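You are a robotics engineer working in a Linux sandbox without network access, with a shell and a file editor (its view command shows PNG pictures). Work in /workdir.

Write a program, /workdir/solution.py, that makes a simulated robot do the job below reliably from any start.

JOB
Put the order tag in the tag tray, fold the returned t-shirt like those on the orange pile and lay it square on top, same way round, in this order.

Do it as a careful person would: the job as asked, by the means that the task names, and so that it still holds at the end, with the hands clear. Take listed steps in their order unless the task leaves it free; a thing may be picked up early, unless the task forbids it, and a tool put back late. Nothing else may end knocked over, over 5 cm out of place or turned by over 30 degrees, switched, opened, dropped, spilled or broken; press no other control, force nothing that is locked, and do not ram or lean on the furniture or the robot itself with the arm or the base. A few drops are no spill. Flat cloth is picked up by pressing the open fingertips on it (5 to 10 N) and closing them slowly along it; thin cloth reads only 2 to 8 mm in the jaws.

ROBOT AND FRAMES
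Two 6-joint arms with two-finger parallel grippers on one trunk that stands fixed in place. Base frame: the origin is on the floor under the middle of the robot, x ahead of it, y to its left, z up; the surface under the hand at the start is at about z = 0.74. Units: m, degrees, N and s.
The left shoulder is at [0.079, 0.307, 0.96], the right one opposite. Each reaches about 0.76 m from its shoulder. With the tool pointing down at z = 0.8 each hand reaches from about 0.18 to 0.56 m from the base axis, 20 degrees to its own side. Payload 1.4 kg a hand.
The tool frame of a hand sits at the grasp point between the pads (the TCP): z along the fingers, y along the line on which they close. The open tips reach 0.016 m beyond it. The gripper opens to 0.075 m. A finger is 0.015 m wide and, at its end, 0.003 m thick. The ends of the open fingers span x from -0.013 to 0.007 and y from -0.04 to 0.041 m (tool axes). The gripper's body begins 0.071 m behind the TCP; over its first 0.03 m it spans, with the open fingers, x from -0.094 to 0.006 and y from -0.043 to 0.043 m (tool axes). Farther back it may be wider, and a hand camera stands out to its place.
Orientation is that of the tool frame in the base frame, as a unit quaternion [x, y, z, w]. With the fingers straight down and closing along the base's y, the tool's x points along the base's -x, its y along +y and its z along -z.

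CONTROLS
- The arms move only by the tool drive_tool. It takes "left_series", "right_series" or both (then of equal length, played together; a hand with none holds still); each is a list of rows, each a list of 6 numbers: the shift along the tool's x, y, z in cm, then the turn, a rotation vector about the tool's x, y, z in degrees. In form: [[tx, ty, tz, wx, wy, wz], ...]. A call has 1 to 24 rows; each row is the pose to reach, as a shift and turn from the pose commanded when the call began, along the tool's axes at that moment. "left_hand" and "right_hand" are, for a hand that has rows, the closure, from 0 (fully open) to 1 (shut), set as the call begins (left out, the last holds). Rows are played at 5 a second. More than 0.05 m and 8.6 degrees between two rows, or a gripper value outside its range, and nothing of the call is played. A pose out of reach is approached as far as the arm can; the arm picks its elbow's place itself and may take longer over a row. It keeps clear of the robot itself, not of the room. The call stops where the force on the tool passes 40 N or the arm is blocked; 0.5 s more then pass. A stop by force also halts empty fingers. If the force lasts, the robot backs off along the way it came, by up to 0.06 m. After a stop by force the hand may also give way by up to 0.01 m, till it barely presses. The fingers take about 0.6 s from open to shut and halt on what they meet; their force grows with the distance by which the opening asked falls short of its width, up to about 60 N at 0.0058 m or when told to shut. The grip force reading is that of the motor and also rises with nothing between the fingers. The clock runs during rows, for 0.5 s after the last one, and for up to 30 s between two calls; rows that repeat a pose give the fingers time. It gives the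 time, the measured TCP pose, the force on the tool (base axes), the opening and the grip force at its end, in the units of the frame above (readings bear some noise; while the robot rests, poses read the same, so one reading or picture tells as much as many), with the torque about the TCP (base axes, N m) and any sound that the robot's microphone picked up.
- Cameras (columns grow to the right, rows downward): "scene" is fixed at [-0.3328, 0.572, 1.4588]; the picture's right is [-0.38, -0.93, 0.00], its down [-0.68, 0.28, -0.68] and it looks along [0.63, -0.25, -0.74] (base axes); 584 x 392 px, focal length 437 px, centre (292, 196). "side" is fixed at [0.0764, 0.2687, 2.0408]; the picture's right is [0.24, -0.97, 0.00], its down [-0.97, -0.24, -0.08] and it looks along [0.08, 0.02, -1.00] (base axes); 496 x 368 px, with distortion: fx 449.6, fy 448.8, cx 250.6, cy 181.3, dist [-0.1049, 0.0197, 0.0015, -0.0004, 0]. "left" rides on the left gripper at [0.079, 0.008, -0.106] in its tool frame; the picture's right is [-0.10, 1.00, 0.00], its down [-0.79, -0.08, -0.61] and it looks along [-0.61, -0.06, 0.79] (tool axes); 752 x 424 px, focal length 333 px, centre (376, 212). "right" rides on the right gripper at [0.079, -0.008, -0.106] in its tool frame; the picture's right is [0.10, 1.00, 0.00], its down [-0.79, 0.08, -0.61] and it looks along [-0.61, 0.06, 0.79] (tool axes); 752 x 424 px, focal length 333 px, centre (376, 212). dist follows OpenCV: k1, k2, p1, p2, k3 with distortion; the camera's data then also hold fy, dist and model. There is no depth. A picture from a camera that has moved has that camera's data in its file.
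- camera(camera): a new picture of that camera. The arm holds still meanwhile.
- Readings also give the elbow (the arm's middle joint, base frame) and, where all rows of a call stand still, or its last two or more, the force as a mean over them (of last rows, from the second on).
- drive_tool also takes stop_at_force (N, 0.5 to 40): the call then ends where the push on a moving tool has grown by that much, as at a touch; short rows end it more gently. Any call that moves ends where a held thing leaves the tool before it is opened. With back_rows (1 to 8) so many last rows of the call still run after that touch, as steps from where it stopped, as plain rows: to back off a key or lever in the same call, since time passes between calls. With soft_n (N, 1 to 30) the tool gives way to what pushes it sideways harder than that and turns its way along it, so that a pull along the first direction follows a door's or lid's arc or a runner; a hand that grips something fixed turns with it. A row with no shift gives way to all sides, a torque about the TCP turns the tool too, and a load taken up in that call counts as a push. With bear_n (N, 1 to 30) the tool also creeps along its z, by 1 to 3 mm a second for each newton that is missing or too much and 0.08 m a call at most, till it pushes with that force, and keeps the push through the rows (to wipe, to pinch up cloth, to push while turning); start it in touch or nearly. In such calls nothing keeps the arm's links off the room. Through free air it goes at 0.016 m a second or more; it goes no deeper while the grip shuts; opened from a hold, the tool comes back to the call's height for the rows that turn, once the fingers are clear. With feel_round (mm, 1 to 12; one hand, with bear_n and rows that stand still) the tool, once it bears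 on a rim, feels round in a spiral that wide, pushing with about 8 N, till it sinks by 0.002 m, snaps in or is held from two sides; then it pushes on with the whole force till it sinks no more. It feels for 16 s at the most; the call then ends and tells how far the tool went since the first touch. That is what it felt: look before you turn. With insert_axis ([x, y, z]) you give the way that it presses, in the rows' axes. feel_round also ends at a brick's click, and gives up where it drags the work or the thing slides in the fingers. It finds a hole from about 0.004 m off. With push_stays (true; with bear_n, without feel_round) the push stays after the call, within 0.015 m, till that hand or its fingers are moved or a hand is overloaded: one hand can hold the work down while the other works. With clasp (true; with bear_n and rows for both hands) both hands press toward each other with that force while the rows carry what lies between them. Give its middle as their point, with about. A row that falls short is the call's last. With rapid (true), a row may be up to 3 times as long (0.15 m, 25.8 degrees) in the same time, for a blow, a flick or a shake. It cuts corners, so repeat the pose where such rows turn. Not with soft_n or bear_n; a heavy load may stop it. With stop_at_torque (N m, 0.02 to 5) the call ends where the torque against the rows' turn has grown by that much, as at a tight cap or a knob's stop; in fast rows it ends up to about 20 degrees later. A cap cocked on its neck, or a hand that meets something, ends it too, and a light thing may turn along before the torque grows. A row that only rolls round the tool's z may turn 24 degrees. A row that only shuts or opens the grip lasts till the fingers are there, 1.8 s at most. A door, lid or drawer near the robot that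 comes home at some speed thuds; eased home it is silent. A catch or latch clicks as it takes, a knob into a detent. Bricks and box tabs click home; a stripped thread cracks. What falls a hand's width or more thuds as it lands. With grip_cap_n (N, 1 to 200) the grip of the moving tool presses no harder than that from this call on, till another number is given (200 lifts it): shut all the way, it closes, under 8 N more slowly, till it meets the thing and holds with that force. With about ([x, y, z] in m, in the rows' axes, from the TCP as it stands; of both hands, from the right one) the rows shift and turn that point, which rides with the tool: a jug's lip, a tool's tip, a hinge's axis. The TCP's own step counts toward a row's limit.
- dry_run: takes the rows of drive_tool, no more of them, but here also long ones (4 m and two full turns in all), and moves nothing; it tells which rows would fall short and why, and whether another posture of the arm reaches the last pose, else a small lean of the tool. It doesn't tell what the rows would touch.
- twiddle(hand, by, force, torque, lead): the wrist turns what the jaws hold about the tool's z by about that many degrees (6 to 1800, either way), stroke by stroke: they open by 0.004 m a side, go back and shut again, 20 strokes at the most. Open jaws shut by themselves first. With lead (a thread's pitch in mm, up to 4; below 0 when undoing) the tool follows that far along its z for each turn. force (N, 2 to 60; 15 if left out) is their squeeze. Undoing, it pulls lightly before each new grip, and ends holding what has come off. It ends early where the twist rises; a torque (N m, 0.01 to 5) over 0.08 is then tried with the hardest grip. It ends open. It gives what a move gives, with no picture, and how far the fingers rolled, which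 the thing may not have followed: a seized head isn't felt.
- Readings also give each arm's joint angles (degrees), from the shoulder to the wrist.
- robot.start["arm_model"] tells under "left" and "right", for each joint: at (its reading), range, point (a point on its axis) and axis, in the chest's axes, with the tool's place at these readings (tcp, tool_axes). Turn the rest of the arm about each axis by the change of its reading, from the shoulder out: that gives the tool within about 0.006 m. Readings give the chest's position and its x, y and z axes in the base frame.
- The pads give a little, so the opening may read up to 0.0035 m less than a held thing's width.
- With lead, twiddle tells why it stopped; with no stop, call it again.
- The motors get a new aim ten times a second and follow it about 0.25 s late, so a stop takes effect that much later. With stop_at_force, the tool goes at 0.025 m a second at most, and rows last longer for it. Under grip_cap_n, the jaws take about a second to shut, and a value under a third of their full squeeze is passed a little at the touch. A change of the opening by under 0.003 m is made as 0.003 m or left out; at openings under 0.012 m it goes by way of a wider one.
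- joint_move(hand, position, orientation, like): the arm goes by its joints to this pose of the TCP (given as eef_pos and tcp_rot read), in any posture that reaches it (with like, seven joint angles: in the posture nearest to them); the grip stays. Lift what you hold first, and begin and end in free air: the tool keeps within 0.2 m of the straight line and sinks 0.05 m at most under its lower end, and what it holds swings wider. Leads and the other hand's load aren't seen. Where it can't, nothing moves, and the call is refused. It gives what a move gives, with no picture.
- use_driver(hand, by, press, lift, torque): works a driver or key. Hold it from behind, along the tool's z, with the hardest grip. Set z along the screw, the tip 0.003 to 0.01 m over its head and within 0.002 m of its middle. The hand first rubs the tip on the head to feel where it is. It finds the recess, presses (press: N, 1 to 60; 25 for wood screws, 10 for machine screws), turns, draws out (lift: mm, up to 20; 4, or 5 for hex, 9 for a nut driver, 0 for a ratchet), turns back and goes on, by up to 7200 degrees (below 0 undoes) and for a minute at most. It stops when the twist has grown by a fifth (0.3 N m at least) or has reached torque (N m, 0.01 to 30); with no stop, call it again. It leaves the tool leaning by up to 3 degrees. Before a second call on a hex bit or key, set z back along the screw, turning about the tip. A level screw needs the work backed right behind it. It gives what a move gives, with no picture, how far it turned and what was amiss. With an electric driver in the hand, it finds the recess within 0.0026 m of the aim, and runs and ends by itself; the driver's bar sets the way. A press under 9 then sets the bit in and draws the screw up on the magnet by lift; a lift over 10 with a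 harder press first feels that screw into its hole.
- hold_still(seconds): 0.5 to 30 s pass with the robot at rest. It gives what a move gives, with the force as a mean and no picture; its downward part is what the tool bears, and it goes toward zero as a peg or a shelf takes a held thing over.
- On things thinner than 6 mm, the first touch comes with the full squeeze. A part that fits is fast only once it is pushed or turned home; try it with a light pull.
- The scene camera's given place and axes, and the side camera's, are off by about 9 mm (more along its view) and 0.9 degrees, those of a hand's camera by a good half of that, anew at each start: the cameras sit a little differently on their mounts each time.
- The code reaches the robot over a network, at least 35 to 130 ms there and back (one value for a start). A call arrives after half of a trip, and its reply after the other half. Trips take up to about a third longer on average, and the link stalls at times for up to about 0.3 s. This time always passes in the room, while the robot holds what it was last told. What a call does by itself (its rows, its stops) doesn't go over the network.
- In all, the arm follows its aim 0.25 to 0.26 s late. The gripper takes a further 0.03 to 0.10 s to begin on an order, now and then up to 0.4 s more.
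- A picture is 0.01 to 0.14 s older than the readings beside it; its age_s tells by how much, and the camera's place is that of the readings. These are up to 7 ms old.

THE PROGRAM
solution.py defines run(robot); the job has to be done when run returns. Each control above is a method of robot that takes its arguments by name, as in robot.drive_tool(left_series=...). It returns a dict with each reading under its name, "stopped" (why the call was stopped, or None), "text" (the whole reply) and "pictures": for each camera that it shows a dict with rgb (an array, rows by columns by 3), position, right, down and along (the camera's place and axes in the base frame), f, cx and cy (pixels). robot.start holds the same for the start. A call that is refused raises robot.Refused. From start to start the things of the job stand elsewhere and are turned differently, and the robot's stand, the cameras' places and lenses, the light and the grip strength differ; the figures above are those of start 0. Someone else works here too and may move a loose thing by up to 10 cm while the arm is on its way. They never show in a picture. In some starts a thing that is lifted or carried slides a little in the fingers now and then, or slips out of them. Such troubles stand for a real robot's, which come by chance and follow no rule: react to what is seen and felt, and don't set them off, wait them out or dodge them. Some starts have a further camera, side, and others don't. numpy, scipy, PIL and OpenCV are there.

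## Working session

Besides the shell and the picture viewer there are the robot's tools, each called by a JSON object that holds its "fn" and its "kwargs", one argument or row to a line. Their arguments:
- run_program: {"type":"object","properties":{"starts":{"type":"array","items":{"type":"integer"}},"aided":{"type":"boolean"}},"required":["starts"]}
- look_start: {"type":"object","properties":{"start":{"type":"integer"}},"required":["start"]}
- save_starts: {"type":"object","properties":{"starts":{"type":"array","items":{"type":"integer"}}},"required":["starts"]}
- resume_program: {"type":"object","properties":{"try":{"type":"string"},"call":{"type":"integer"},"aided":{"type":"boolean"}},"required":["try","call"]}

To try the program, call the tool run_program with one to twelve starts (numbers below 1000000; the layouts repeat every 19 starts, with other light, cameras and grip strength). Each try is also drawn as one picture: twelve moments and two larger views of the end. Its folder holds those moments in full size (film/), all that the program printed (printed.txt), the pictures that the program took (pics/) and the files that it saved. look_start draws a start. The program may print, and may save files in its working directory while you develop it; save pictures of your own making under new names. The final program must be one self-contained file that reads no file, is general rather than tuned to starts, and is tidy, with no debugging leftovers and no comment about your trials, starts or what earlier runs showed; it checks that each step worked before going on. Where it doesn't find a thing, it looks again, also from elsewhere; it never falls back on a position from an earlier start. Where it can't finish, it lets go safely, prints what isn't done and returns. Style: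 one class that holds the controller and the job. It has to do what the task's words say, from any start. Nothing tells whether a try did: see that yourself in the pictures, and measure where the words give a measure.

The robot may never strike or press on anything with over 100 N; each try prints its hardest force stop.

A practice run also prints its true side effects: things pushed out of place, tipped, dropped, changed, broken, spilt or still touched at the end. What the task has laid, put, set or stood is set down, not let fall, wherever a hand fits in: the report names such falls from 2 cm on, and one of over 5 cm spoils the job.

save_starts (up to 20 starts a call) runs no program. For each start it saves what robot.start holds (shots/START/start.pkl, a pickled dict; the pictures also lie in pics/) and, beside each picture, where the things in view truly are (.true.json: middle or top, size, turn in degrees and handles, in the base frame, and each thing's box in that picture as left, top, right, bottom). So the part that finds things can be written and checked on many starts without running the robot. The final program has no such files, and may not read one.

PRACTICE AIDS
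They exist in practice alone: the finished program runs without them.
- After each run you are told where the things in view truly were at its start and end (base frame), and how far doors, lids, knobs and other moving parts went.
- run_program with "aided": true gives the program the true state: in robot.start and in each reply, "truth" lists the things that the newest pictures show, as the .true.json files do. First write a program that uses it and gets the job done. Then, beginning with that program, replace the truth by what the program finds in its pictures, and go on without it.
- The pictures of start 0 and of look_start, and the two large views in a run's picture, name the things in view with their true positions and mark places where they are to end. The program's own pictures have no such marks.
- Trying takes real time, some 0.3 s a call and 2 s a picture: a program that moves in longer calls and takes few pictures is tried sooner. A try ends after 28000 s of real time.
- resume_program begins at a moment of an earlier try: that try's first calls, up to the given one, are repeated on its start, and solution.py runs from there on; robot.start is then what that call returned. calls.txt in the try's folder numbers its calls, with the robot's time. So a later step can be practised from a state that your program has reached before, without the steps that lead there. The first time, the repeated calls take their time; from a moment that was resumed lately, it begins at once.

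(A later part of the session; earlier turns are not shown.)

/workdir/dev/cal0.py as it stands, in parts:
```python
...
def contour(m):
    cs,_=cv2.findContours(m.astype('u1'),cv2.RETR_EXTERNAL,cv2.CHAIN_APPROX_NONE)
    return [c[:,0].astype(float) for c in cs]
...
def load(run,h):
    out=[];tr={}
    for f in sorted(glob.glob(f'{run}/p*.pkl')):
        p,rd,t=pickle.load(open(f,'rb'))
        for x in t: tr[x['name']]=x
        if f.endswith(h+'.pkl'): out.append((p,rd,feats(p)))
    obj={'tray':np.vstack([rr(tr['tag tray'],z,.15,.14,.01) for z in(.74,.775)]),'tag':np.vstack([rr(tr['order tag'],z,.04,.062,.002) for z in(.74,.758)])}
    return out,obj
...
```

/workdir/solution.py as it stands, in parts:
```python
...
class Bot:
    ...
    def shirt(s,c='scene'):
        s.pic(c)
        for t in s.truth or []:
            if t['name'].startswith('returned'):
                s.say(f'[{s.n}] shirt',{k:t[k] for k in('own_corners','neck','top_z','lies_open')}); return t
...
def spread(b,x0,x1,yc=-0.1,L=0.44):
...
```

```bash
mkdir -p /workdir/src; cd /workdir; df -h . | tail -1; ls runs/009_start16/pics | head -8; cat > src/a_motion.py <<'E'
"""Put the order tag in its tray, then spread, fold and pile the returned t-shirt."""
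import itertools

import cv2
import numpy as np
from scipy.spatial.transform import Rotation

# The robot: lengths in m, angles in degrees.
HANDS = ('left', 'right')
BASE = {'left': np.array([0.06, 0.3, 0.96]), 'right': np.array([0.06, -0.3, 0.96])}
TOOL_DOWN = np.diag([-1.0, 1.0, -1.0])
UP = np.array([0.0, 0.0, 1.0])
WRIST = np.array([-0.044, 0.0, -0.1663])
JOINT_LOW = np.array([-134.0, -84.0, 38.0, -84.0, -84.0, -113.0])
JOINT_HIGH = np.array([134.0, 114.0, 170.0, 84.0, 84.0, 113.0])
FINGER_TIP = 0.015
FULL_OPENING = 0.075
# Balls (x, y, z, radius in the tool frame) round the gripper's rail, camera and wrist.
TOOL_BALLS = np.array([[-0.044, 0.0, -0.105, 0.045], [-0.044, 0.065, -0.1, 0.032], [-0.044, -0.065, -0.1, 0.032],
                       [0.079, 0.0, -0.106, 0.027], [-0.044, 0.0, -0.166, 0.05]])
# Boxes are (x, y, turn, length, width, bottom, top).
MOUNTING_PLATE = (0.03, 0.0, 0.0, 0.25, 0.82, 0.87, 0.905)

# The things of the job: length, width, height.
TABLE_Z = 0.74
SIZES = {'tray': (0.15, 0.14, 0.035), 'tag': (0.062, 0.04, 0.018), 'pile': (0.229, 0.189, 0.062)}
CORNER_RADIUS = {'tray': 0.01, 'tag': 0.002, 'pile': 0.012}

# What a pixel shows.
OTHER, TABLE, TRAY, CLOTH, TAG, PRINT = range(6)
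COLOUR = {'tray': TRAY, 'tag': TAG, 'pile': CLOTH}


class ShirtFolder:
    """Two-armed controller and the job that it does."""

    def __init__(self, robot):
        self.robot = robot
        self.reading = robot.start
        self.command = {hand: self.read_pose(hand) for hand in HANDS}
        self.holding = dict.fromkeys(HANDS, False)
        self.fixed_cameras = [name for name in robot.start['pictures'] if name not in HANDS]
        # Per camera: its turn and shift on the mount, then the offsets of its arm's joints.
        self.errors = {name: np.zeros(12) for name in (*HANDS, *self.fixed_cameras)}
        self.places = {}
        self.table = None

    # ------------------------------------------------------------------ geometry

    @staticmethod
    def turn(axis, angle):
        """Rotation matrix about the x, y or z axis (0, 1 or 2)."""
        cos, sin = np.cos(np.radians(angle)), np.sin(np.radians(angle))
        i, j = (axis + 1) % 3, (axis + 2) % 3
        matrix = np.eye(3)
        matrix[i, i], matrix[i, j], matrix[j, i], matrix[j, j] = cos, -sin, sin, cos
        return matrix

    @staticmethod
    def direction(angle):
        return np.array([np.cos(np.radians(angle)), np.sin(np.radians(angle))])

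    @staticmethod
    def bearing(vector):
        return np.degrees(np.arctan2(vector[1], vector[0]))

    @staticmethod
    def wrap(angle, period=360):
        return (angle + period / 2) % period - period / 2

    @staticmethod
    def point(xy, height):
        """The point at a height above the table."""
        return np.array([xy[0], xy[1], TABLE_Z + height])

    @staticmethod
    def between(first, second, share):
        """The pose a share of the way from one pose to another."""
        turn = Rotation.from_matrix(first[1].T @ second[1]).as_rotvec()
        return first[0] + share * (second[0] - first[0]), first[1] @ Rotation.from_rotvec(share * turn).as_matrix()

    @staticmethod
    def angle_between(first, second):
        return np.degrees(np.arccos(np.clip((np.trace(first.T @ second) - 1) / 2, -1, 1)))

    def to_base(self, place, local):
        """Points of the frame at place (x, y, turn), in the base frame."""
        return np.asarray(local) @ self.turn(2, place[2])[:2, :2].T + np.asarray(place[:2])

    def to_local(self, place, points):
        return (np.asarray(points)[..., :2] - np.asarray(place[:2])) @ self.turn(2, place[2])[:2, :2]

    def outside(self, box, points):
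        """How far points lie outside a box's footprint; negative within it."""
        excess = np.abs(self.to_local(box, points)) - np.array(box[3:5]) / 2
        return np.linalg.norm(np.maximum(excess, 0), axis=-1) + np.minimum(excess.max(axis=-1), 0)

    def box_of(self, thing):
        length, width, height = SIZES[thing]
        return (*self.places[thing], length, width, TABLE_Z, TABLE_Z + height)

    # ---------------------------------------------------------------- kinematics

    def attitude(self, heading, tilt=0.0):
        """Fingers down, tilted towards a heading and closing level, across it."""
        return self.turn(2, heading) @ self.turn(1, -tilt) @ TOOL_DOWN

    def azimuth(self, hand, position):
        return self.bearing(np.asarray(position[:2]) - BASE[hand][:2])

    @staticmethod
    def radius(hand, positions):
        return np.linalg.norm(np.asarray(positions)[..., :2] - BASE[hand][:2], axis=-1)

    def joints_for(self, hand, position, axes):
        """The six joint angles of a pose, or None beyond the arm's length."""
        wrist = position + axes @ WRIST - BASE[hand]
        swing = self.bearing(wrist)
        local = self.turn(2, -swing) @ axes @ TOOL_DOWN
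        pitch = np.arctan2(local[0, 2], local[2, 2])
        out = np.hypot(wrist[0], wrist[1]) - 0.02 + 0.074 * np.sin(pitch)
        up = wrist[2] + 0.074 * np.cos(pitch)
        upper, fore = 0.264, np.hypot(0.245, 0.06)
        cosine = (out ** 2 + up ** 2 - upper ** 2 - fore ** 2) / (2 * upper * fore)
        if abs(cosine) > 1:
            return None
        bend = np.arccos(cosine)
        shoulder = np.arctan2(out, up) - np.arctan2(fore * np.sin(bend), upper + fore * cosine)
        elbow = bend + np.arctan2(0.06, 0.245)
        return np.array([swing, *np.degrees([shoulder, elbow, pitch + np.pi - shoulder - elbow,
                                             -np.arcsin(np.clip(local[1, 2], -1, 1)),
                                             np.arctan2(local[1, 0], local[1, 1])])])

    def chain(self, hand, joints):
        """Elbow, end of the forearm and tool pose at these joint angles."""
        axes = self.turn(2, joints[0])
        shoulder = BASE[hand] + 0.02 * axes[:, 0]
        axes = axes @ self.turn(1, joints[1])
        elbow = shoulder + 0.264 * axes[:, 2]
        axes = axes @ self.turn(1, joints[2] - 90)
        forearm = elbow + axes @ [0.245, 0.0, 0.06]
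        axes = axes @ self.turn(1, joints[3] - 90)
        wrist = forearm - 0.074 * axes[:, 2]
        axes = axes @ self.turn(0, joints[4]) @ self.turn(2, joints[5]) @ TOOL_DOWN
        return elbow, forearm, (wrist - axes @ WRIST, axes)

    def offset(self, hand, pose, sign):
        """A pose as read turned into the true one (sign 1), or back (sign -1)."""
        joints = self.joints_for(hand, *pose)
        return pose if joints is None else self.chain(hand, joints + sign * self.errors[hand][6:])[2]

    def read_pose(self, hand):
        return (np.array(self.reading[hand + '_eef_pos'], float),
                Rotation.from_quat(self.reading[hand + '_tcp_rot']).as_matrix())

    def actual(self, hand):
        return self.offset(hand, self.read_pose(hand), 1)

    def aimed(self, hand):
        return self.offset(hand, self.command[hand], 1)

    def reaches(self, hand, position, axes):
        """Whether the arm can take a pose with its gripper's body clear of the room."""
        joints = self.joints_for(hand, position, axes)
        if joints is None or (joints < JOINT_LOW).any() or (joints > JOINT_HIGH).any():
            return False
        centres, radii = position + TOOL_BALLS[:, :3] @ axes.T, TOOL_BALLS[:, 3]
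        if (centres[:, 2] - radii).min() < TABLE_Z + 0.008:
            return False
        for box in [MOUNTING_PLATE] + [self.box_of(thing) for thing in ('tray', 'pile') if thing in self.places]:
            rise = np.maximum(0, np.maximum(centres[:, 2] - box[6], box[5] - centres[:, 2]))
            if (rise < radii + 0.005).any() and (
                    np.hypot(np.maximum(self.outside(box, centres), 0), rise) < radii + 0.005).any():
                return False
        return True

    def lean(self, hand, position, axes):
        """The pose with these axes leaned in the arm's plane as little as it needs, or None."""
        position = np.asarray(position, float)
        plane = self.turn(2, self.azimuth(hand, position))
        for angle in itertools.chain([0], *((step, -step) for step in range(2, 42, 2)), range(42, 126, 2)):
            leaned = plane @ self.turn(1, -angle) @ plane.T @ axes
            if self.reaches(hand, position, leaned):
                return position, leaned
        return None

    def stance(self, hand, position, roll=0.0, tilt=0.0):
        """The most upright pose at a position, rolled away from the arm's plane, or None."""
        return self.lean(hand, position,
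                         self.attitude(self.azimuth(hand, position), tilt) @ self.turn(2, -roll))

    def level_stance(self, hand, position, headings, most_tilt=38):
        """The first pose with level fingertips, at one of the headings, that also has room above."""
        for heading in headings:
            for tilt in sorted(range(-20, most_tilt + 1, 2), key=abs):
                axes = self.attitude(heading, tilt)
                if all(self.reaches(hand, position + rise * UP, axes) for rise in (-0.004, 0.04)):
                    return position, axes
        return None

    def balls(self, hand, pose):
        elbow, forearm, _ = self.chain(hand, self.joints_for(hand, *pose))
        arm = [[*(elbow + share * (forearm - elbow)), 0.055] for share in (0, 0.33, 0.66)] + [[*forearm, 0.075]]
        tool = np.c_[pose[0] + TOOL_BALLS[:, :3] @ pose[1].T, TOOL_BALLS[:, 3]]
        return np.vstack([arm, tool, [*(pose[0] - 0.03 * pose[1][:, 2]), 0.035]])

    def arms_gap(self, poses):
        """The room between the two arms at these poses."""
        left, right = (self.balls(hand, poses[hand]) for hand in HANDS)
        return (np.linalg.norm(left[:, None, :3] - right[:, :3], axis=2) - left[:, None, 3] - right[:, 3]).min()

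    # -------------------------------------------------------------------- motion

    def call(self, control, **arguments):
        reply = getattr(self.robot, control)(**arguments)
        if 'left_eef_pos' in reply:
            self.reading = reply
        return reply

    def rows_through(self, ways, speed):
        """Poses, a fifth of a second apart, that lead the hands through their waypoints together."""
        now = {hand: self.aimed(hand) for hand in ways}
        rows = {hand: [now[hand]] for hand in ways}
        stride, swing = speed / 5, 8.2 * max(1.0, speed / 0.24)

        def steps(first, second, slack):
            return int(np.ceil(max(1e-6, *(max(np.linalg.norm(second[hand][0] - first[hand][0]) / (slack * stride),
                                               self.angle_between(first[hand][1], second[hand][1]) / swing)
                                           for hand in ways))))

        for waypoints in zip(*ways.values()):
            if any(pose is None for pose in waypoints):
                raise RuntimeError('a place is out of reach')
            goal = dict(zip(ways, waypoints))
            count = steps(now, goal, 1.0)
            for step in range(1, count + 1):
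                last = {hand: rows[hand][-1] for hand in ways}
                poses = {hand: self.between(now[hand], goal[hand], step / count) for hand in ways}
                if step < count:
                    poses = {hand: self.lean(hand, *pose) or pose for hand, pose in poses.items()}
                parts = steps(last, poses, 1.001)
                for hand in ways:
                    rows[hand] += [self.between(last[hand], poses[hand], (part + 1) / parts) for part in range(parts)]
            now = goal
        return {hand: poses[1:] for hand, poses in rows.items()}

    def move(self, ways, speed=0.235, opening=None, **options):
        """Lead hands through waypoints; whether they got to the end."""
        rows = self.rows_through(ways, speed)
        if speed > 0.24:
            options['rapid'] = True
        for start in range(0, len(next(iter(rows.values()))), 24):
            arguments = dict(options)
            for hand, poses in rows.items():
                position, axes = self.command[hand]
                poses = [self.offset(hand, pose, -1) for pose in poses[start:start + 24]]
                arguments[hand + '_series'] = [
                    [*(100 * axes.T @ (spot - position)).tolist(),
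                     *Rotation.from_matrix(axes.T @ turned).as_rotvec(degrees=True).tolist()] for spot, turned in poses]
                if opening is not None:
                    arguments[hand + '_hand'] = 1 - opening / FULL_OPENING
                self.command[hand] = poses[-1]
            stopped = self.call('drive_tool', **arguments)['stopped']
            if not all([self.keep_track(hand, stopped, options) for hand in rows]):
                return False
        return True

    def keep_track(self, hand, stopped, options):
        """Square the remembered command with the readings; False if the call fell short."""
        command, read = self.command[hand], self.read_pose(hand)
        if 'bear_n' in options and not stopped:
            way = command[1][:, 2]
            self.command[hand] = command[0] + way * (way @ (read[0] - command[0]) + 0.005), command[1]
        elif stopped or np.linalg.norm(command[0] - read[0]) > 0.035 or self.angle_between(command[1], read[1]) > 10:
            self.command[hand] = read
            return False
        elif not self.holding[hand] and read[0][2] > TABLE_Z + 0.05:
            self.command[hand] = self.between(command, read, 0.2)
        return True

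    def set_jaws(self, hands, opening, **options):
        return self.move({hand: [self.aimed(hand)] for hand in hands}, opening=opening, **options)

    def way_over(self, hand, goal, height):
        """Waypoints to a pose: up to a height, round the shoulder and down."""
        start = self.aimed(hand)
        ends = [self.lean(hand, np.array([*pose[0][:2], max(pose[0][2], TABLE_Z + height)]), pose[1]) or pose
                for pose in (start, goal)]
        first, last = (self.joints_for(hand, *pose) for pose in ends)
        way = [ends[0]]
        for share in (0.25, 0.5, 0.75) if first is not None and last is not None else ():
            position, axes = self.chain(hand, first + share * (last - first))[2]
            position[2] = max(position[2], TABLE_Z + height)
            way.append(self.lean(hand, position, axes) or (position, axes))
        return [pose for pose, before in zip(way + [ends[1], goal], [start] + way + [ends[1]])
                if pose is goal or np.linalg.norm(pose[0] - before[0]) > 0.002
                or self.angle_between(pose[1], before[1]) > 1]

    def travel(self, hand, goal, height=0.13, opening=None, speed=0.4):
        """Take an empty hand to a pose, moving the other one aside if it is in the way."""
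        if goal is None:
            raise RuntimeError('a place is out of reach')
        other = self.other(hand)
        for _ in range(2):
            way = self.way_over(hand, goal, height)
            if not self.holding[other] and min(
                    self.arms_gap({hand: pose, other: self.aimed(other)}) for pose in way) < 0.04:
                self.move({other: self.way_over(other, self.rest_pose(other), 0.2)}, speed)
            if self.move({hand: way}, speed, opening):
                return
        raise RuntimeError('an arm is held up on its way')

    @staticmethod
    def other(hand):
        return HANDS[hand == 'left']

    def raised(self, hand, azimuth, radius, height, roll=0.0, tilt=0.0):
        """A pose in the air, given round the shoulder."""
        return self.stance(hand, self.point(BASE[hand][:2] + radius * self.direction(azimuth), height), roll, tilt)

    def rest_pose(self, hand):
        return self.raised(hand, 45 if hand == 'left' else -45, 0.24, 0.3)

    def rest(self, hands=HANDS):
        for hand in hands:
            self.travel(hand, self.rest_pose(hand), 0.2)
E
cat > src/b_seeing.py <<'E'

    # -------------------------------------------------------------------- seeing

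    @staticmethod
    def classify(rgb):
        """What each pixel shows, going by its hue against the table's, and its redness."""
        image = cv2.GaussianBlur(rgb.astype(np.float32), (0, 0), 1.0) + 4
        red, blue = np.log(image[..., 0] / image[..., 1]), np.log(image[..., 2] / image[..., 1])
        teal = (red < -0.14) & (np.abs(blue) < 0.15) & (image[..., 1] > 50)
        table_red, table_blue, table_green = (
            [np.median(channel[teal]) for channel in (red, blue, image[..., 1])] if teal.sum() > 500
            else (-0.23, -0.02, 110))
        red, blue = red - table_red - 0.23, blue - table_blue - 0.02
        labels = np.full(red.shape, OTHER, np.uint8)
        labels[(red < -0.125) & (np.abs(blue) < 0.2) & (image[..., 1] > 30)] = TABLE
        labels[(blue > 0.15) & (red < 0)] = TRAY
        labels[(red > 0.09) & (blue < -0.1)] = CLOTH
        bright = image[..., 1] > 1.08 * table_green
        labels[(red > 0) & (red < 0.24) & (blue < -0.1) & bright] = PRINT
        labels[(blue < -0.33) & (red > -0.15) & (red < 0.16) & (image[..., 1] > 0.85 * table_green)] = TAG
        return labels, red

    def shoot(self, camera):
        """A new picture with what is needed to place its camera."""
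        picture = self.call('camera', camera=camera)['pictures'][camera]
        labels, red = self.classify(picture['rgb'])
        return {'camera': camera, 'labels': labels, 'red': red, 'rgb': picture['rgb'],
                'focal': np.array([picture['f'], picture.get('fy') or picture['f']]),
                'centre': np.array([picture['cx'], picture['cy']]), 'dist': picture.get('dist'),
                'position': np.array(picture['position']),
                'axes': np.array([picture['right'], picture['down'], picture['along']]),
                'tool': self.read_pose(camera) if camera in HANDS else None}

    def eye(self, view, errors=None):
        """The true position and axes of a picture's camera."""
        errors = self.errors[view['camera']] if errors is None else errors
        turn = Rotation.from_rotvec(errors[:3], degrees=True).as_matrix()
        if view['tool'] is None:
            return view['position'] + errors[3:6], view['axes'] @ turn.T
        read, read_axes = view['tool']
        position, axes = self.chain(view['camera'], self.joints_for(view['camera'], read, read_axes) + errors[6:])[2]
        return (position + axes @ (read_axes.T @ (view['position'] - read) + errors[3:6]),
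                view['axes'] @ (axes @ turn @ read_axes.T).T)

    def pixels_of(self, view, points):
        """Where points appear in a picture; far outside it if they lie behind the camera."""
        position, axes = self.eye(view)
        local = (np.asarray(points) - position) @ axes.T
        flat = local[..., :2] / np.maximum(local[..., 2:], 1e-3)
        if view['dist'] is not None:
            k1, k2, p1, p2, k3 = view['dist']
            x, y = flat[..., 0], flat[..., 1]
            square = np.minimum(x * x + y * y, 1.5)
            gain = 1 + square * (k1 + square * (k2 + square * k3))
            flat = np.stack([x * gain + 2 * p1 * x * y + p2 * (square + 2 * x * x),
                             y * gain + p1 * (square + 2 * y * y) + 2 * p2 * x * y], -1)
        return np.clip(flat * view['focal'] + view['centre'], -5000, 5000)

    @staticmethod
    def rays_of(view, pixels):
        """Pixels as undistorted rays in the camera's axes."""
        flat = (np.asarray(pixels, float).reshape(-1, 2) - view['centre']) / view['focal']
        if view['dist'] is not None and len(flat):
            flat = cv2.undistortPoints(flat[:, None], np.eye(3), np.array(view['dist'], float))[:, 0]
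        return np.c_[flat, np.ones(len(flat))]

    def on_plane(self, view, rays, height):
        """Where rays meet the level plane at a height above the table."""
        position, axes = self.eye(view)
        rays = rays @ axes
        return position[:2] + rays[:, :2] * (TABLE_Z + height - position[2]) / np.minimum(rays[:, 2:], -0.02)

    def sample(self, view, image, grid, height, border=0):
        """An image of a view, read at a grid of places in a level plane."""
        pixels = self.pixels_of(view, np.dstack([grid, np.full(grid.shape[:2], TABLE_Z + height)])).astype(np.float32)
        mode = cv2.INTER_NEAREST if image.dtype == np.uint8 else cv2.INTER_LINEAR
        return cv2.remap(image, pixels, None, mode, borderValue=border)

    @staticmethod
    def grid(low, high, step):
        return np.dstack(np.meshgrid(np.arange(low[0], high[0], step), np.arange(low[1], high[1], step), indexing='ij'))

    @staticmethod
    def morph(mask, operation, size):
        kernel = cv2.getStructuringElement(cv2.MORPH_ELLIPSE, (size, size))
        return cv2.morphologyEx(mask.astype(np.uint8), operation, kernel) > 0

    @staticmethod
    def outlines(mask):
        contours = cv2.findContours(mask.astype(np.uint8), cv2.RETR_EXTERNAL, cv2.CHAIN_APPROX_NONE)[0]
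        return [contour[:, 0] for contour in contours]

    @staticmethod
    def thinned(points, count):
        return points[::max(1, int(np.ceil(len(points) / count)))]

    def solid(self, thing, place):
        """Points round the foot and the top of a thing that stands at a place."""
        (length, width, height), radius = SIZES[thing], CORNER_RADIUS[thing]
        rim = self.direction(np.arange(15, 360, 30)).T
        rim = self.to_base(place, np.sign(rim) * (np.array([length, width]) / 2 - radius) + 1.035 * radius * rim)
        return np.vstack([np.c_[rim, np.full(len(rim), TABLE_Z + rise)] for rise in (0, height)])

    def blobs(self, view, thing):
        """Patches of a thing's colour on the table: their middles, areas and edges against the table."""
        labels = view['labels']
        mask = (labels == CLOTH) | (labels == PRINT) if thing == 'pile' else labels == COLOUR[thing]
        backdrop = (labels == TABLE) | ((labels == TRAY) & (thing == 'tag'))
        backdrop = self.morph(self.morph(backdrop, cv2.MORPH_OPEN, 3), cv2.MORPH_DILATE, 9)
        backdrop[:3], backdrop[-3:], backdrop[:, :3], backdrop[:, -3:] = False, False, False, False
        found = []
        for outline in self.outlines(self.morph(mask, cv2.MORPH_CLOSE, 5)):
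            edge = outline[backdrop[outline[:, 1], outline[:, 0]]]
            if len(edge) < max(15, 0.25 * len(outline)):
                continue
            plan = self.on_plane(view, self.rays_of(view, outline), SIZES[thing][2] / 2)
            middle = (plan.min(axis=0) + plan.max(axis=0)) / 2
            area = cv2.contourArea(cv2.convexHull(plan.astype(np.float32))) / np.prod(SIZES[thing][:2])
            if self.outside(self.table, middle) < 0.02 and 0.25 < area < 4:
                found.append({'middle': middle, 'whole': len(edge) / len(outline), 'plan': plan,
                              'rays': self.rays_of(view, self.thinned(edge, 50))})
        return found

    def silhouette_misfit(self, view, eye, corners, rays):
        """How many pixels the rays pass outside the picture of a convex body."""
        local = (corners - eye[0]) @ eye[1].T
        flat = local[:, :2] / np.maximum(local[:, 2:], 0.02)
        hull = flat[cv2.convexHull(flat.astype(np.float32), returnPoints=False)[:, 0]]
        normals = (np.roll(hull, -1, axis=0) - hull) @ [[0, -1], [1, 0]]
        normals /= np.linalg.norm(normals, axis=1, keepdims=True) + 1e-12
        return (rays[:, :2] @ normals.T - (hull * normals).sum(axis=1)).max(axis=1) * view['focal'][0] + 0.5

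    def table_rim(self, view):
        """Rays along the borders of the table's colour that no thing of the job makes."""
        labels = view['labels']
        keep = ~self.morph(self.morph((labels == TRAY) | (labels == TAG) | (view['red'] > 0.3), cv2.MORPH_OPEN, 3),
                           cv2.MORPH_DILATE, 15)
        keep[:4], keep[-4:], keep[:, :4], keep[:, -4:] = False, False, False, False
        rim = [outline for outline in self.outlines(self.morph(labels == TABLE, cv2.MORPH_OPEN, 5)) if len(outline) > 150]
        rim = np.vstack(rim + [np.zeros((0, 2), int)])
        rays = self.rays_of(view, rim[keep[rim[:, 1], rim[:, 0]]])
        return self.thinned(rays[np.abs(self.rim_misfit(view, self.eye(view), self.table, rays)) < 30], 150)

    def rim_misfit(self, view, eye, table, rays):
        """How many pixels the rays pass from the nearest edge of the table."""
        corners = self.to_base(table, np.array([[1, 1], [1, -1], [-1, -1], [-1, 1]]) * np.array(table[3:5]) / 2)
        corners = (np.c_[corners, np.full(4, TABLE_Z)] - eye[0]) @ eye[1].T
        lines = np.cross(corners, np.roll(corners, -1, axis=0))
        misses = rays @ (lines / np.linalg.norm(lines[:, :2], axis=1, keepdims=True)).T * view['focal'][0]
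        return misses[np.arange(len(rays)), np.abs(misses).argmin(axis=1)]

    @staticmethod
    def adjust(start, spread, terms, scales):
        """Robust least squares. Terms are (indices, function of those values, weight); spread is the prior's."""
        values = np.array(start, float)
        for scale in scales:
            normal, slope = np.diag(spread ** -2.0), (values - start) / spread ** 2
            for indices, misfit, weight in terms:
                residual = misfit(values[indices])
                nudges = np.diag(1e-3 * spread[indices])
                jacobian = np.stack([(misfit(values[indices] + nudge) - residual) / nudge.sum() for nudge in nudges], 1)
                jacobian[np.abs(jacobian * spread[indices]).max(axis=1) > 1000] = 0
                weights = weight / (1 + (residual / scale) ** 2) ** 2
                normal[np.ix_(indices, indices)] += jacobian.T @ (weights[:, None] * jacobian)
                slope[indices] += jacobian.T @ (weights * residual)
            values -= np.linalg.solve(normal, slope)
        return values

    def find_table(self, views):
        """The rectangle that holds the most of the table's colour and the least else."""
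        grid = self.grid((-0.6, -1.3), (1.4, 1.3), 0.01)
        seen = np.array([self.sample(view, view['labels'], grid, 0, 255) for view in views])
        score = np.clip((seen == TABLE).sum(axis=0) - 0.6 * (seen == OTHER).sum(axis=0), -1, 1)
        points, score = grid[score != 0], score[score != 0]
        best = (0, None)
        for turn in np.arange(-45.0, 45.0):
            cells = np.round(self.to_local((0, 0, turn), points) * 100).astype(int) + 200
            limits = np.array([[0, 400], [0, 400]])
            for axis in (0, 1, 0, 1):
                within = (cells[:, 1 - axis] >= limits[1 - axis, 0]) & (cells[:, 1 - axis] <= limits[1 - axis, 1])
                gains = score[within] if limits.max() < 400 else np.maximum(score[within], 0) - 0.1
                total = np.cumsum(np.bincount(cells[within, axis], gains, 400))
                end = (total - np.minimum.accumulate(total)).argmax()
                limits[axis] = end - total[end::-1].argmin() + 1, end
            gain = total[end] - total[:end + 1].min()
            if gain > best[0]:
                best = gain, (*self.to_base((0, 0, turn), limits.mean(axis=1) / 100 - 2), turn,
                              *(np.diff(limits)[:, 0] + 1) / 100)
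        if best[0] < 1000:
            raise RuntimeError('the table is not to be seen')
        self.table = np.array(best[1])

    def sightings(self, views, thing, near):
        """For each view that shows it, the patch of a thing that is near a place."""
        found = []
        for view in views:
            blobs = [blob for blob in self.blobs(view, thing) if np.linalg.norm(blob['middle'] - near[:2]) < 0.09]
            if blobs:
                found.append((view, max(blobs, key=lambda blob: len(blob['plan']))))
        return found

    def locate(self, views, thing, tolerance=1.5):
        """Find a thing where its shape best explains the pictures; whether it was found."""
        middles = []
        for blob in sorted((blob for view in views for blob in self.blobs(view, thing)), key=lambda blob: -blob['whole']):
            if all(np.linalg.norm(blob['middle'] - middle) > 0.07 for middle in middles):
                middles.append(blob['middle'])
        best = (15, None)
        for middle in middles[:4]:
            terms = [(np.arange(3), lambda place, view=view, eye=self.eye(view), rays=blob['rays']:
                      self.silhouette_misfit(view, eye, self.solid(thing, place), rays), 1.0)
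                     for view, blob in self.sightings(views, thing, middle)]
            for turn in (0, 45, 90, 135):
                place = self.adjust([*middle, turn], np.array([0.05, 0.05, 60]), terms,
                                    np.geomspace(40, 2 * tolerance, 9))
                support = sum((1 / (1 + (misfit(place) / tolerance) ** 2)).sum() for _, misfit, _ in terms)
                if support > best[0]:
                    best = support, place
        if best[1] is not None:
            self.places[thing] = best[1]
        return best[1] is not None

    def calibrate(self, views):
        """Fit the joints' offsets, the cameras' mounts, the table and the things to all pictures at once."""
        names = [*self.errors, *self.places, 'table']
        blocks = [*(np.zeros(12) for _ in self.errors), *self.places.values(), self.table]
        spreads = ([[0.5] * 3 + [0.005] * 3 + [2.0] * 6 if name in HANDS else [0.9] * 3 + [0.01] * 3 + [1.0] * 6
                    for name in self.errors] + [[0.04, 0.04, 20]] * len(self.places) + [[0.04, 0.04, 4, 0.06, 0.06]])
        index = dict(zip(names, np.split(np.arange(sum(map(len, blocks))), np.cumsum([len(b) for b in blocks]))))
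        terms = []
        for view in views:
            rays = self.table_rim(view)
            if len(rays):
                terms.append((np.r_[index[view['camera']], index['table']], lambda values, view=view, rays=rays:
                              self.rim_misfit(view, self.eye(view, values[:12]), values[12:], rays), 0.03))
        for thing, place in self.places.items():
            for view, blob in self.sightings(views, thing, place):
                terms.append((np.r_[index[view['camera']], index[thing]],
                              lambda values, view=view, thing=thing, rays=blob['rays']: self.silhouette_misfit(
                                  view, self.eye(view, values[:12]), self.solid(thing, values[12:]), rays),
                              0.015 if thing == 'pile' else 0.08))
        values = self.adjust(np.concatenate(blocks), np.concatenate(spreads), terms, np.geomspace(40, 2.5, 14))
        self.errors = {name: values[index[name]] for name in self.errors}
        self.places = {thing: values[index[thing]] for thing in self.places}
        self.table = values[index['table']]

    def lookout(self, hand, target, swing=0.0, distance=0.3, height=0.3, roll=0.0):
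        """A pose from which a hand's camera sees a place on the table past the fingers."""
        radius = np.clip(self.radius(hand, target) - distance, 0.17, 0.4)
        return self.raised(hand, np.clip(self.azimuth(hand, target) + swing, -115, 115), radius, height, roll)

    def peek(self, hand, pose):
        self.travel(hand, pose, 0.18, opening=0.0)
        return self.shoot(hand)

    def survey(self):
        """Look all round, find the table, the tray, the tag and the pile, and calibrate on them."""
        self.move({hand: [self.rest_pose(hand)] for hand in HANDS}, opening=0.0)
        views = [self.shoot(camera) for camera in (*self.fixed_cameras, *HANDS)]
        for hand, side in zip(HANDS, (1, -1)):
            views += [self.peek(hand, self.raised(hand, side * azimuth, 0.2, 0.3)) for azimuth in (70, 5, -45)]
            self.rest([hand])
        self.find_table(views)
        for thing in SIZES:
            self.locate(views, thing, 8)
        for hand in HANDS:
            targets = sorted([place[:2] for place in self.places.values()] + [np.array(self.table[:2])],
                             key=lambda target: self.azimuth(hand, target))
            for target, roll in zip(targets, itertools.cycle((35, -35))):
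                if self.radius(hand, target) < 0.85:
                    views.append(self.peek(hand, self.lookout(hand, target, -roll / 2, 0.08, 0.19, roll)))
                    views.append(self.peek(hand, self.lookout(hand, target, roll / 4, 0.25, 0.36, -roll / 2)))
            self.rest([hand])
        for tolerance in (8, 2):
            for thing in SIZES:
                self.locate(views, thing, tolerance)
            self.calibrate(views)
        return views
E
cat > src/z_dev.py <<'E'


import pickle, time, traceback
class Dev(ShirtFolder):
    def __init__(s, robot):
        super().__init__(robot); s.n=0; s.f=open('trace.txt','w'); s.lf=open('log.pkl','wb'); s.truth={}; s.keep(robot.start); s.t0=time.time()
        s.dump('start',None,{k:v for k,v in robot.start.items() if k!='pictures'},list(robot.start['pictures']))
    def keep(s,r):
        for t in r.get('truth') or []:
            if t['name'].startswith('folded') and t['centre'][2]<0.785: continue
            s.truth[t['name']]=t
    def dump(s,*a): pickle.dump((s.n,)+a,s.lf); s.lf.flush()
    def say(s,*a): print(f"[{s.n}] t={s.reading['time_s']:.0f}/{time.time()-s.t0:.0f}",*[np.round(x,3) if isinstance(x,(np.ndarray,float)) else x for x in a],file=s.f,flush=True)
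    def call(s,control,**k):
        r=super().call(control,**k); s.n+=1; s.keep(r)
        d={a:b for a,b in r.items() if a not in('pictures','text')}
        if control=='camera':
            p=dict(r['pictures'][k['camera']]); p['rgb']=cv2.imencode('.jpg',p['rgb'][:,:,::-1],[1,96,cv2.IMWRITE_JPEG_SAMPLING_FACTOR,cv2.IMWRITE_JPEG_SAMPLING_FACTOR_444])[1]; d['pictures']={k['camera']:p}
        s.dump(control,k,d,dict(s.command))
        if r.get('stopped'): s.say('STOP',r['stopped'])
        return r
    def keep_track(s,hand,stopped,options):
        c=s.command[hand]; ok=super().keep_track(hand,stopped,options)
        if not ok: s.say('SHORT',hand,'cmd',c[0],'read',s.read_pose(hand)[0],s.angle_between(c[1],s.read_pose(hand)[1]),s.reading[hand+'_wrist_force'])
        return ok
    def state(s,tag): s.dump('state',tag,{k:v for k,v in s.__dict__.items() if k in('errors','places','table','truth','holding')},None)
def run(robot):
    s=Dev(robot)
    try: main(s)
    except Exception: s.say(traceback.format_exc())
    s.state('end'); s.say('end')
E
cat > src/x1.py <<'E'
def main(s):
    s.survey(); s.state('survey')
    for k,n in(('tray','tag tray'),('tag','order tag'),('pile','folded orange t-shirt')):
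        if k in s.places and n in s.truth: s.say(k,(s.places[k][:2]-s.truth[n]['centre'][:2])*1000,s.wrap(s.places[k][2]-s.truth[n]['yaw']-(0 if k=='tray' else 90),180))
        else: s.say('missing',k)
    s.say(s.table)
E
cat > mk.sh <<'E'
#!/bin/bash
cd /workdir; cat src/[a-h]_*.py src/z_dev.py "$@" > solution.py; python -m py_compile solution.py
E
chmod +x mk.sh; ./mk.sh src/x1.py
cat > dev/fake.py <<'E'
"""kinematic stand-in for the robot, to check that the code runs"""
import sys,pickle,numpy as np,importlib.util,os,cv2
from scipy.spatial.transform import Rotation as Rot
def module():
    spec=importlib.util.spec_from_file_location('sol','/workdir/solution.py'); m=importlib.util.module_from_spec(spec); spec.loader.exec_module(m); return m
class Fake:
    class Refused(Exception): pass
    def __init__(s,start): s.start=start; s.r=dict(start); s.t=0
    def drive_tool(s,**k):
        for h in('left','right'):
            if h+'_series' in k:
                rows=np.array(k[h+'_series']); assert 1<=len(rows)<=24
                f=3 if k.get('rapid') else 1; A=np.vstack([np.zeros(6),rows])
                assert np.linalg.norm(np.diff(A[:,:3],axis=0),axis=1).max()<=5*f
                R=Rot.from_rotvec(A[:,3:],degrees=True); assert np.degrees((R[:-1].inv()*R[1:]).magnitude()).max()<=8.6*f
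                R0=Rot.from_quat(s.r[h+'_tcp_rot']); s.r[h+'_eef_pos']=np.array(s.r[h+'_eef_pos'])+R0.apply(rows[-1,:3]/100); s.r[h+'_tcp_rot']=(R0*R[-1]).as_quat(); n=len(rows)
        s.r['time_s']+=n/5+.5; s.r['stopped']=None; return dict(s.r)
    def camera(s,camera): return dict(s.r,pictures={camera:s.start['pictures'][camera]})
if __name__=='__main__':
    m=module(); os.chdir('/workdir/tmp')
    for n in sys.argv[1:]:
        m.run(Fake(pickle.load(open(f'/workdir/shots/{n}/start.pkl','rb')))); print(open('trace.txt').read())
E
time python dev/fake.py 16
```

```text
/dev/vda        252G  1.7G   80G   3% /
079_side.json
079_side.png
085_right.json
085_right.png
091_side.json
091_side.png
097_left.json
097_left.png
[49] t=45/10 missing tray
[49] t=45/10 missing tag
[49] t=45/10 missing pile
[49] t=45/10 [ 0.568 -0.087  2.91   0.654  1.239]
[49] t=45/10 end

real	0m10.286s
user	0m10.292s
sys	0m0.165s
```

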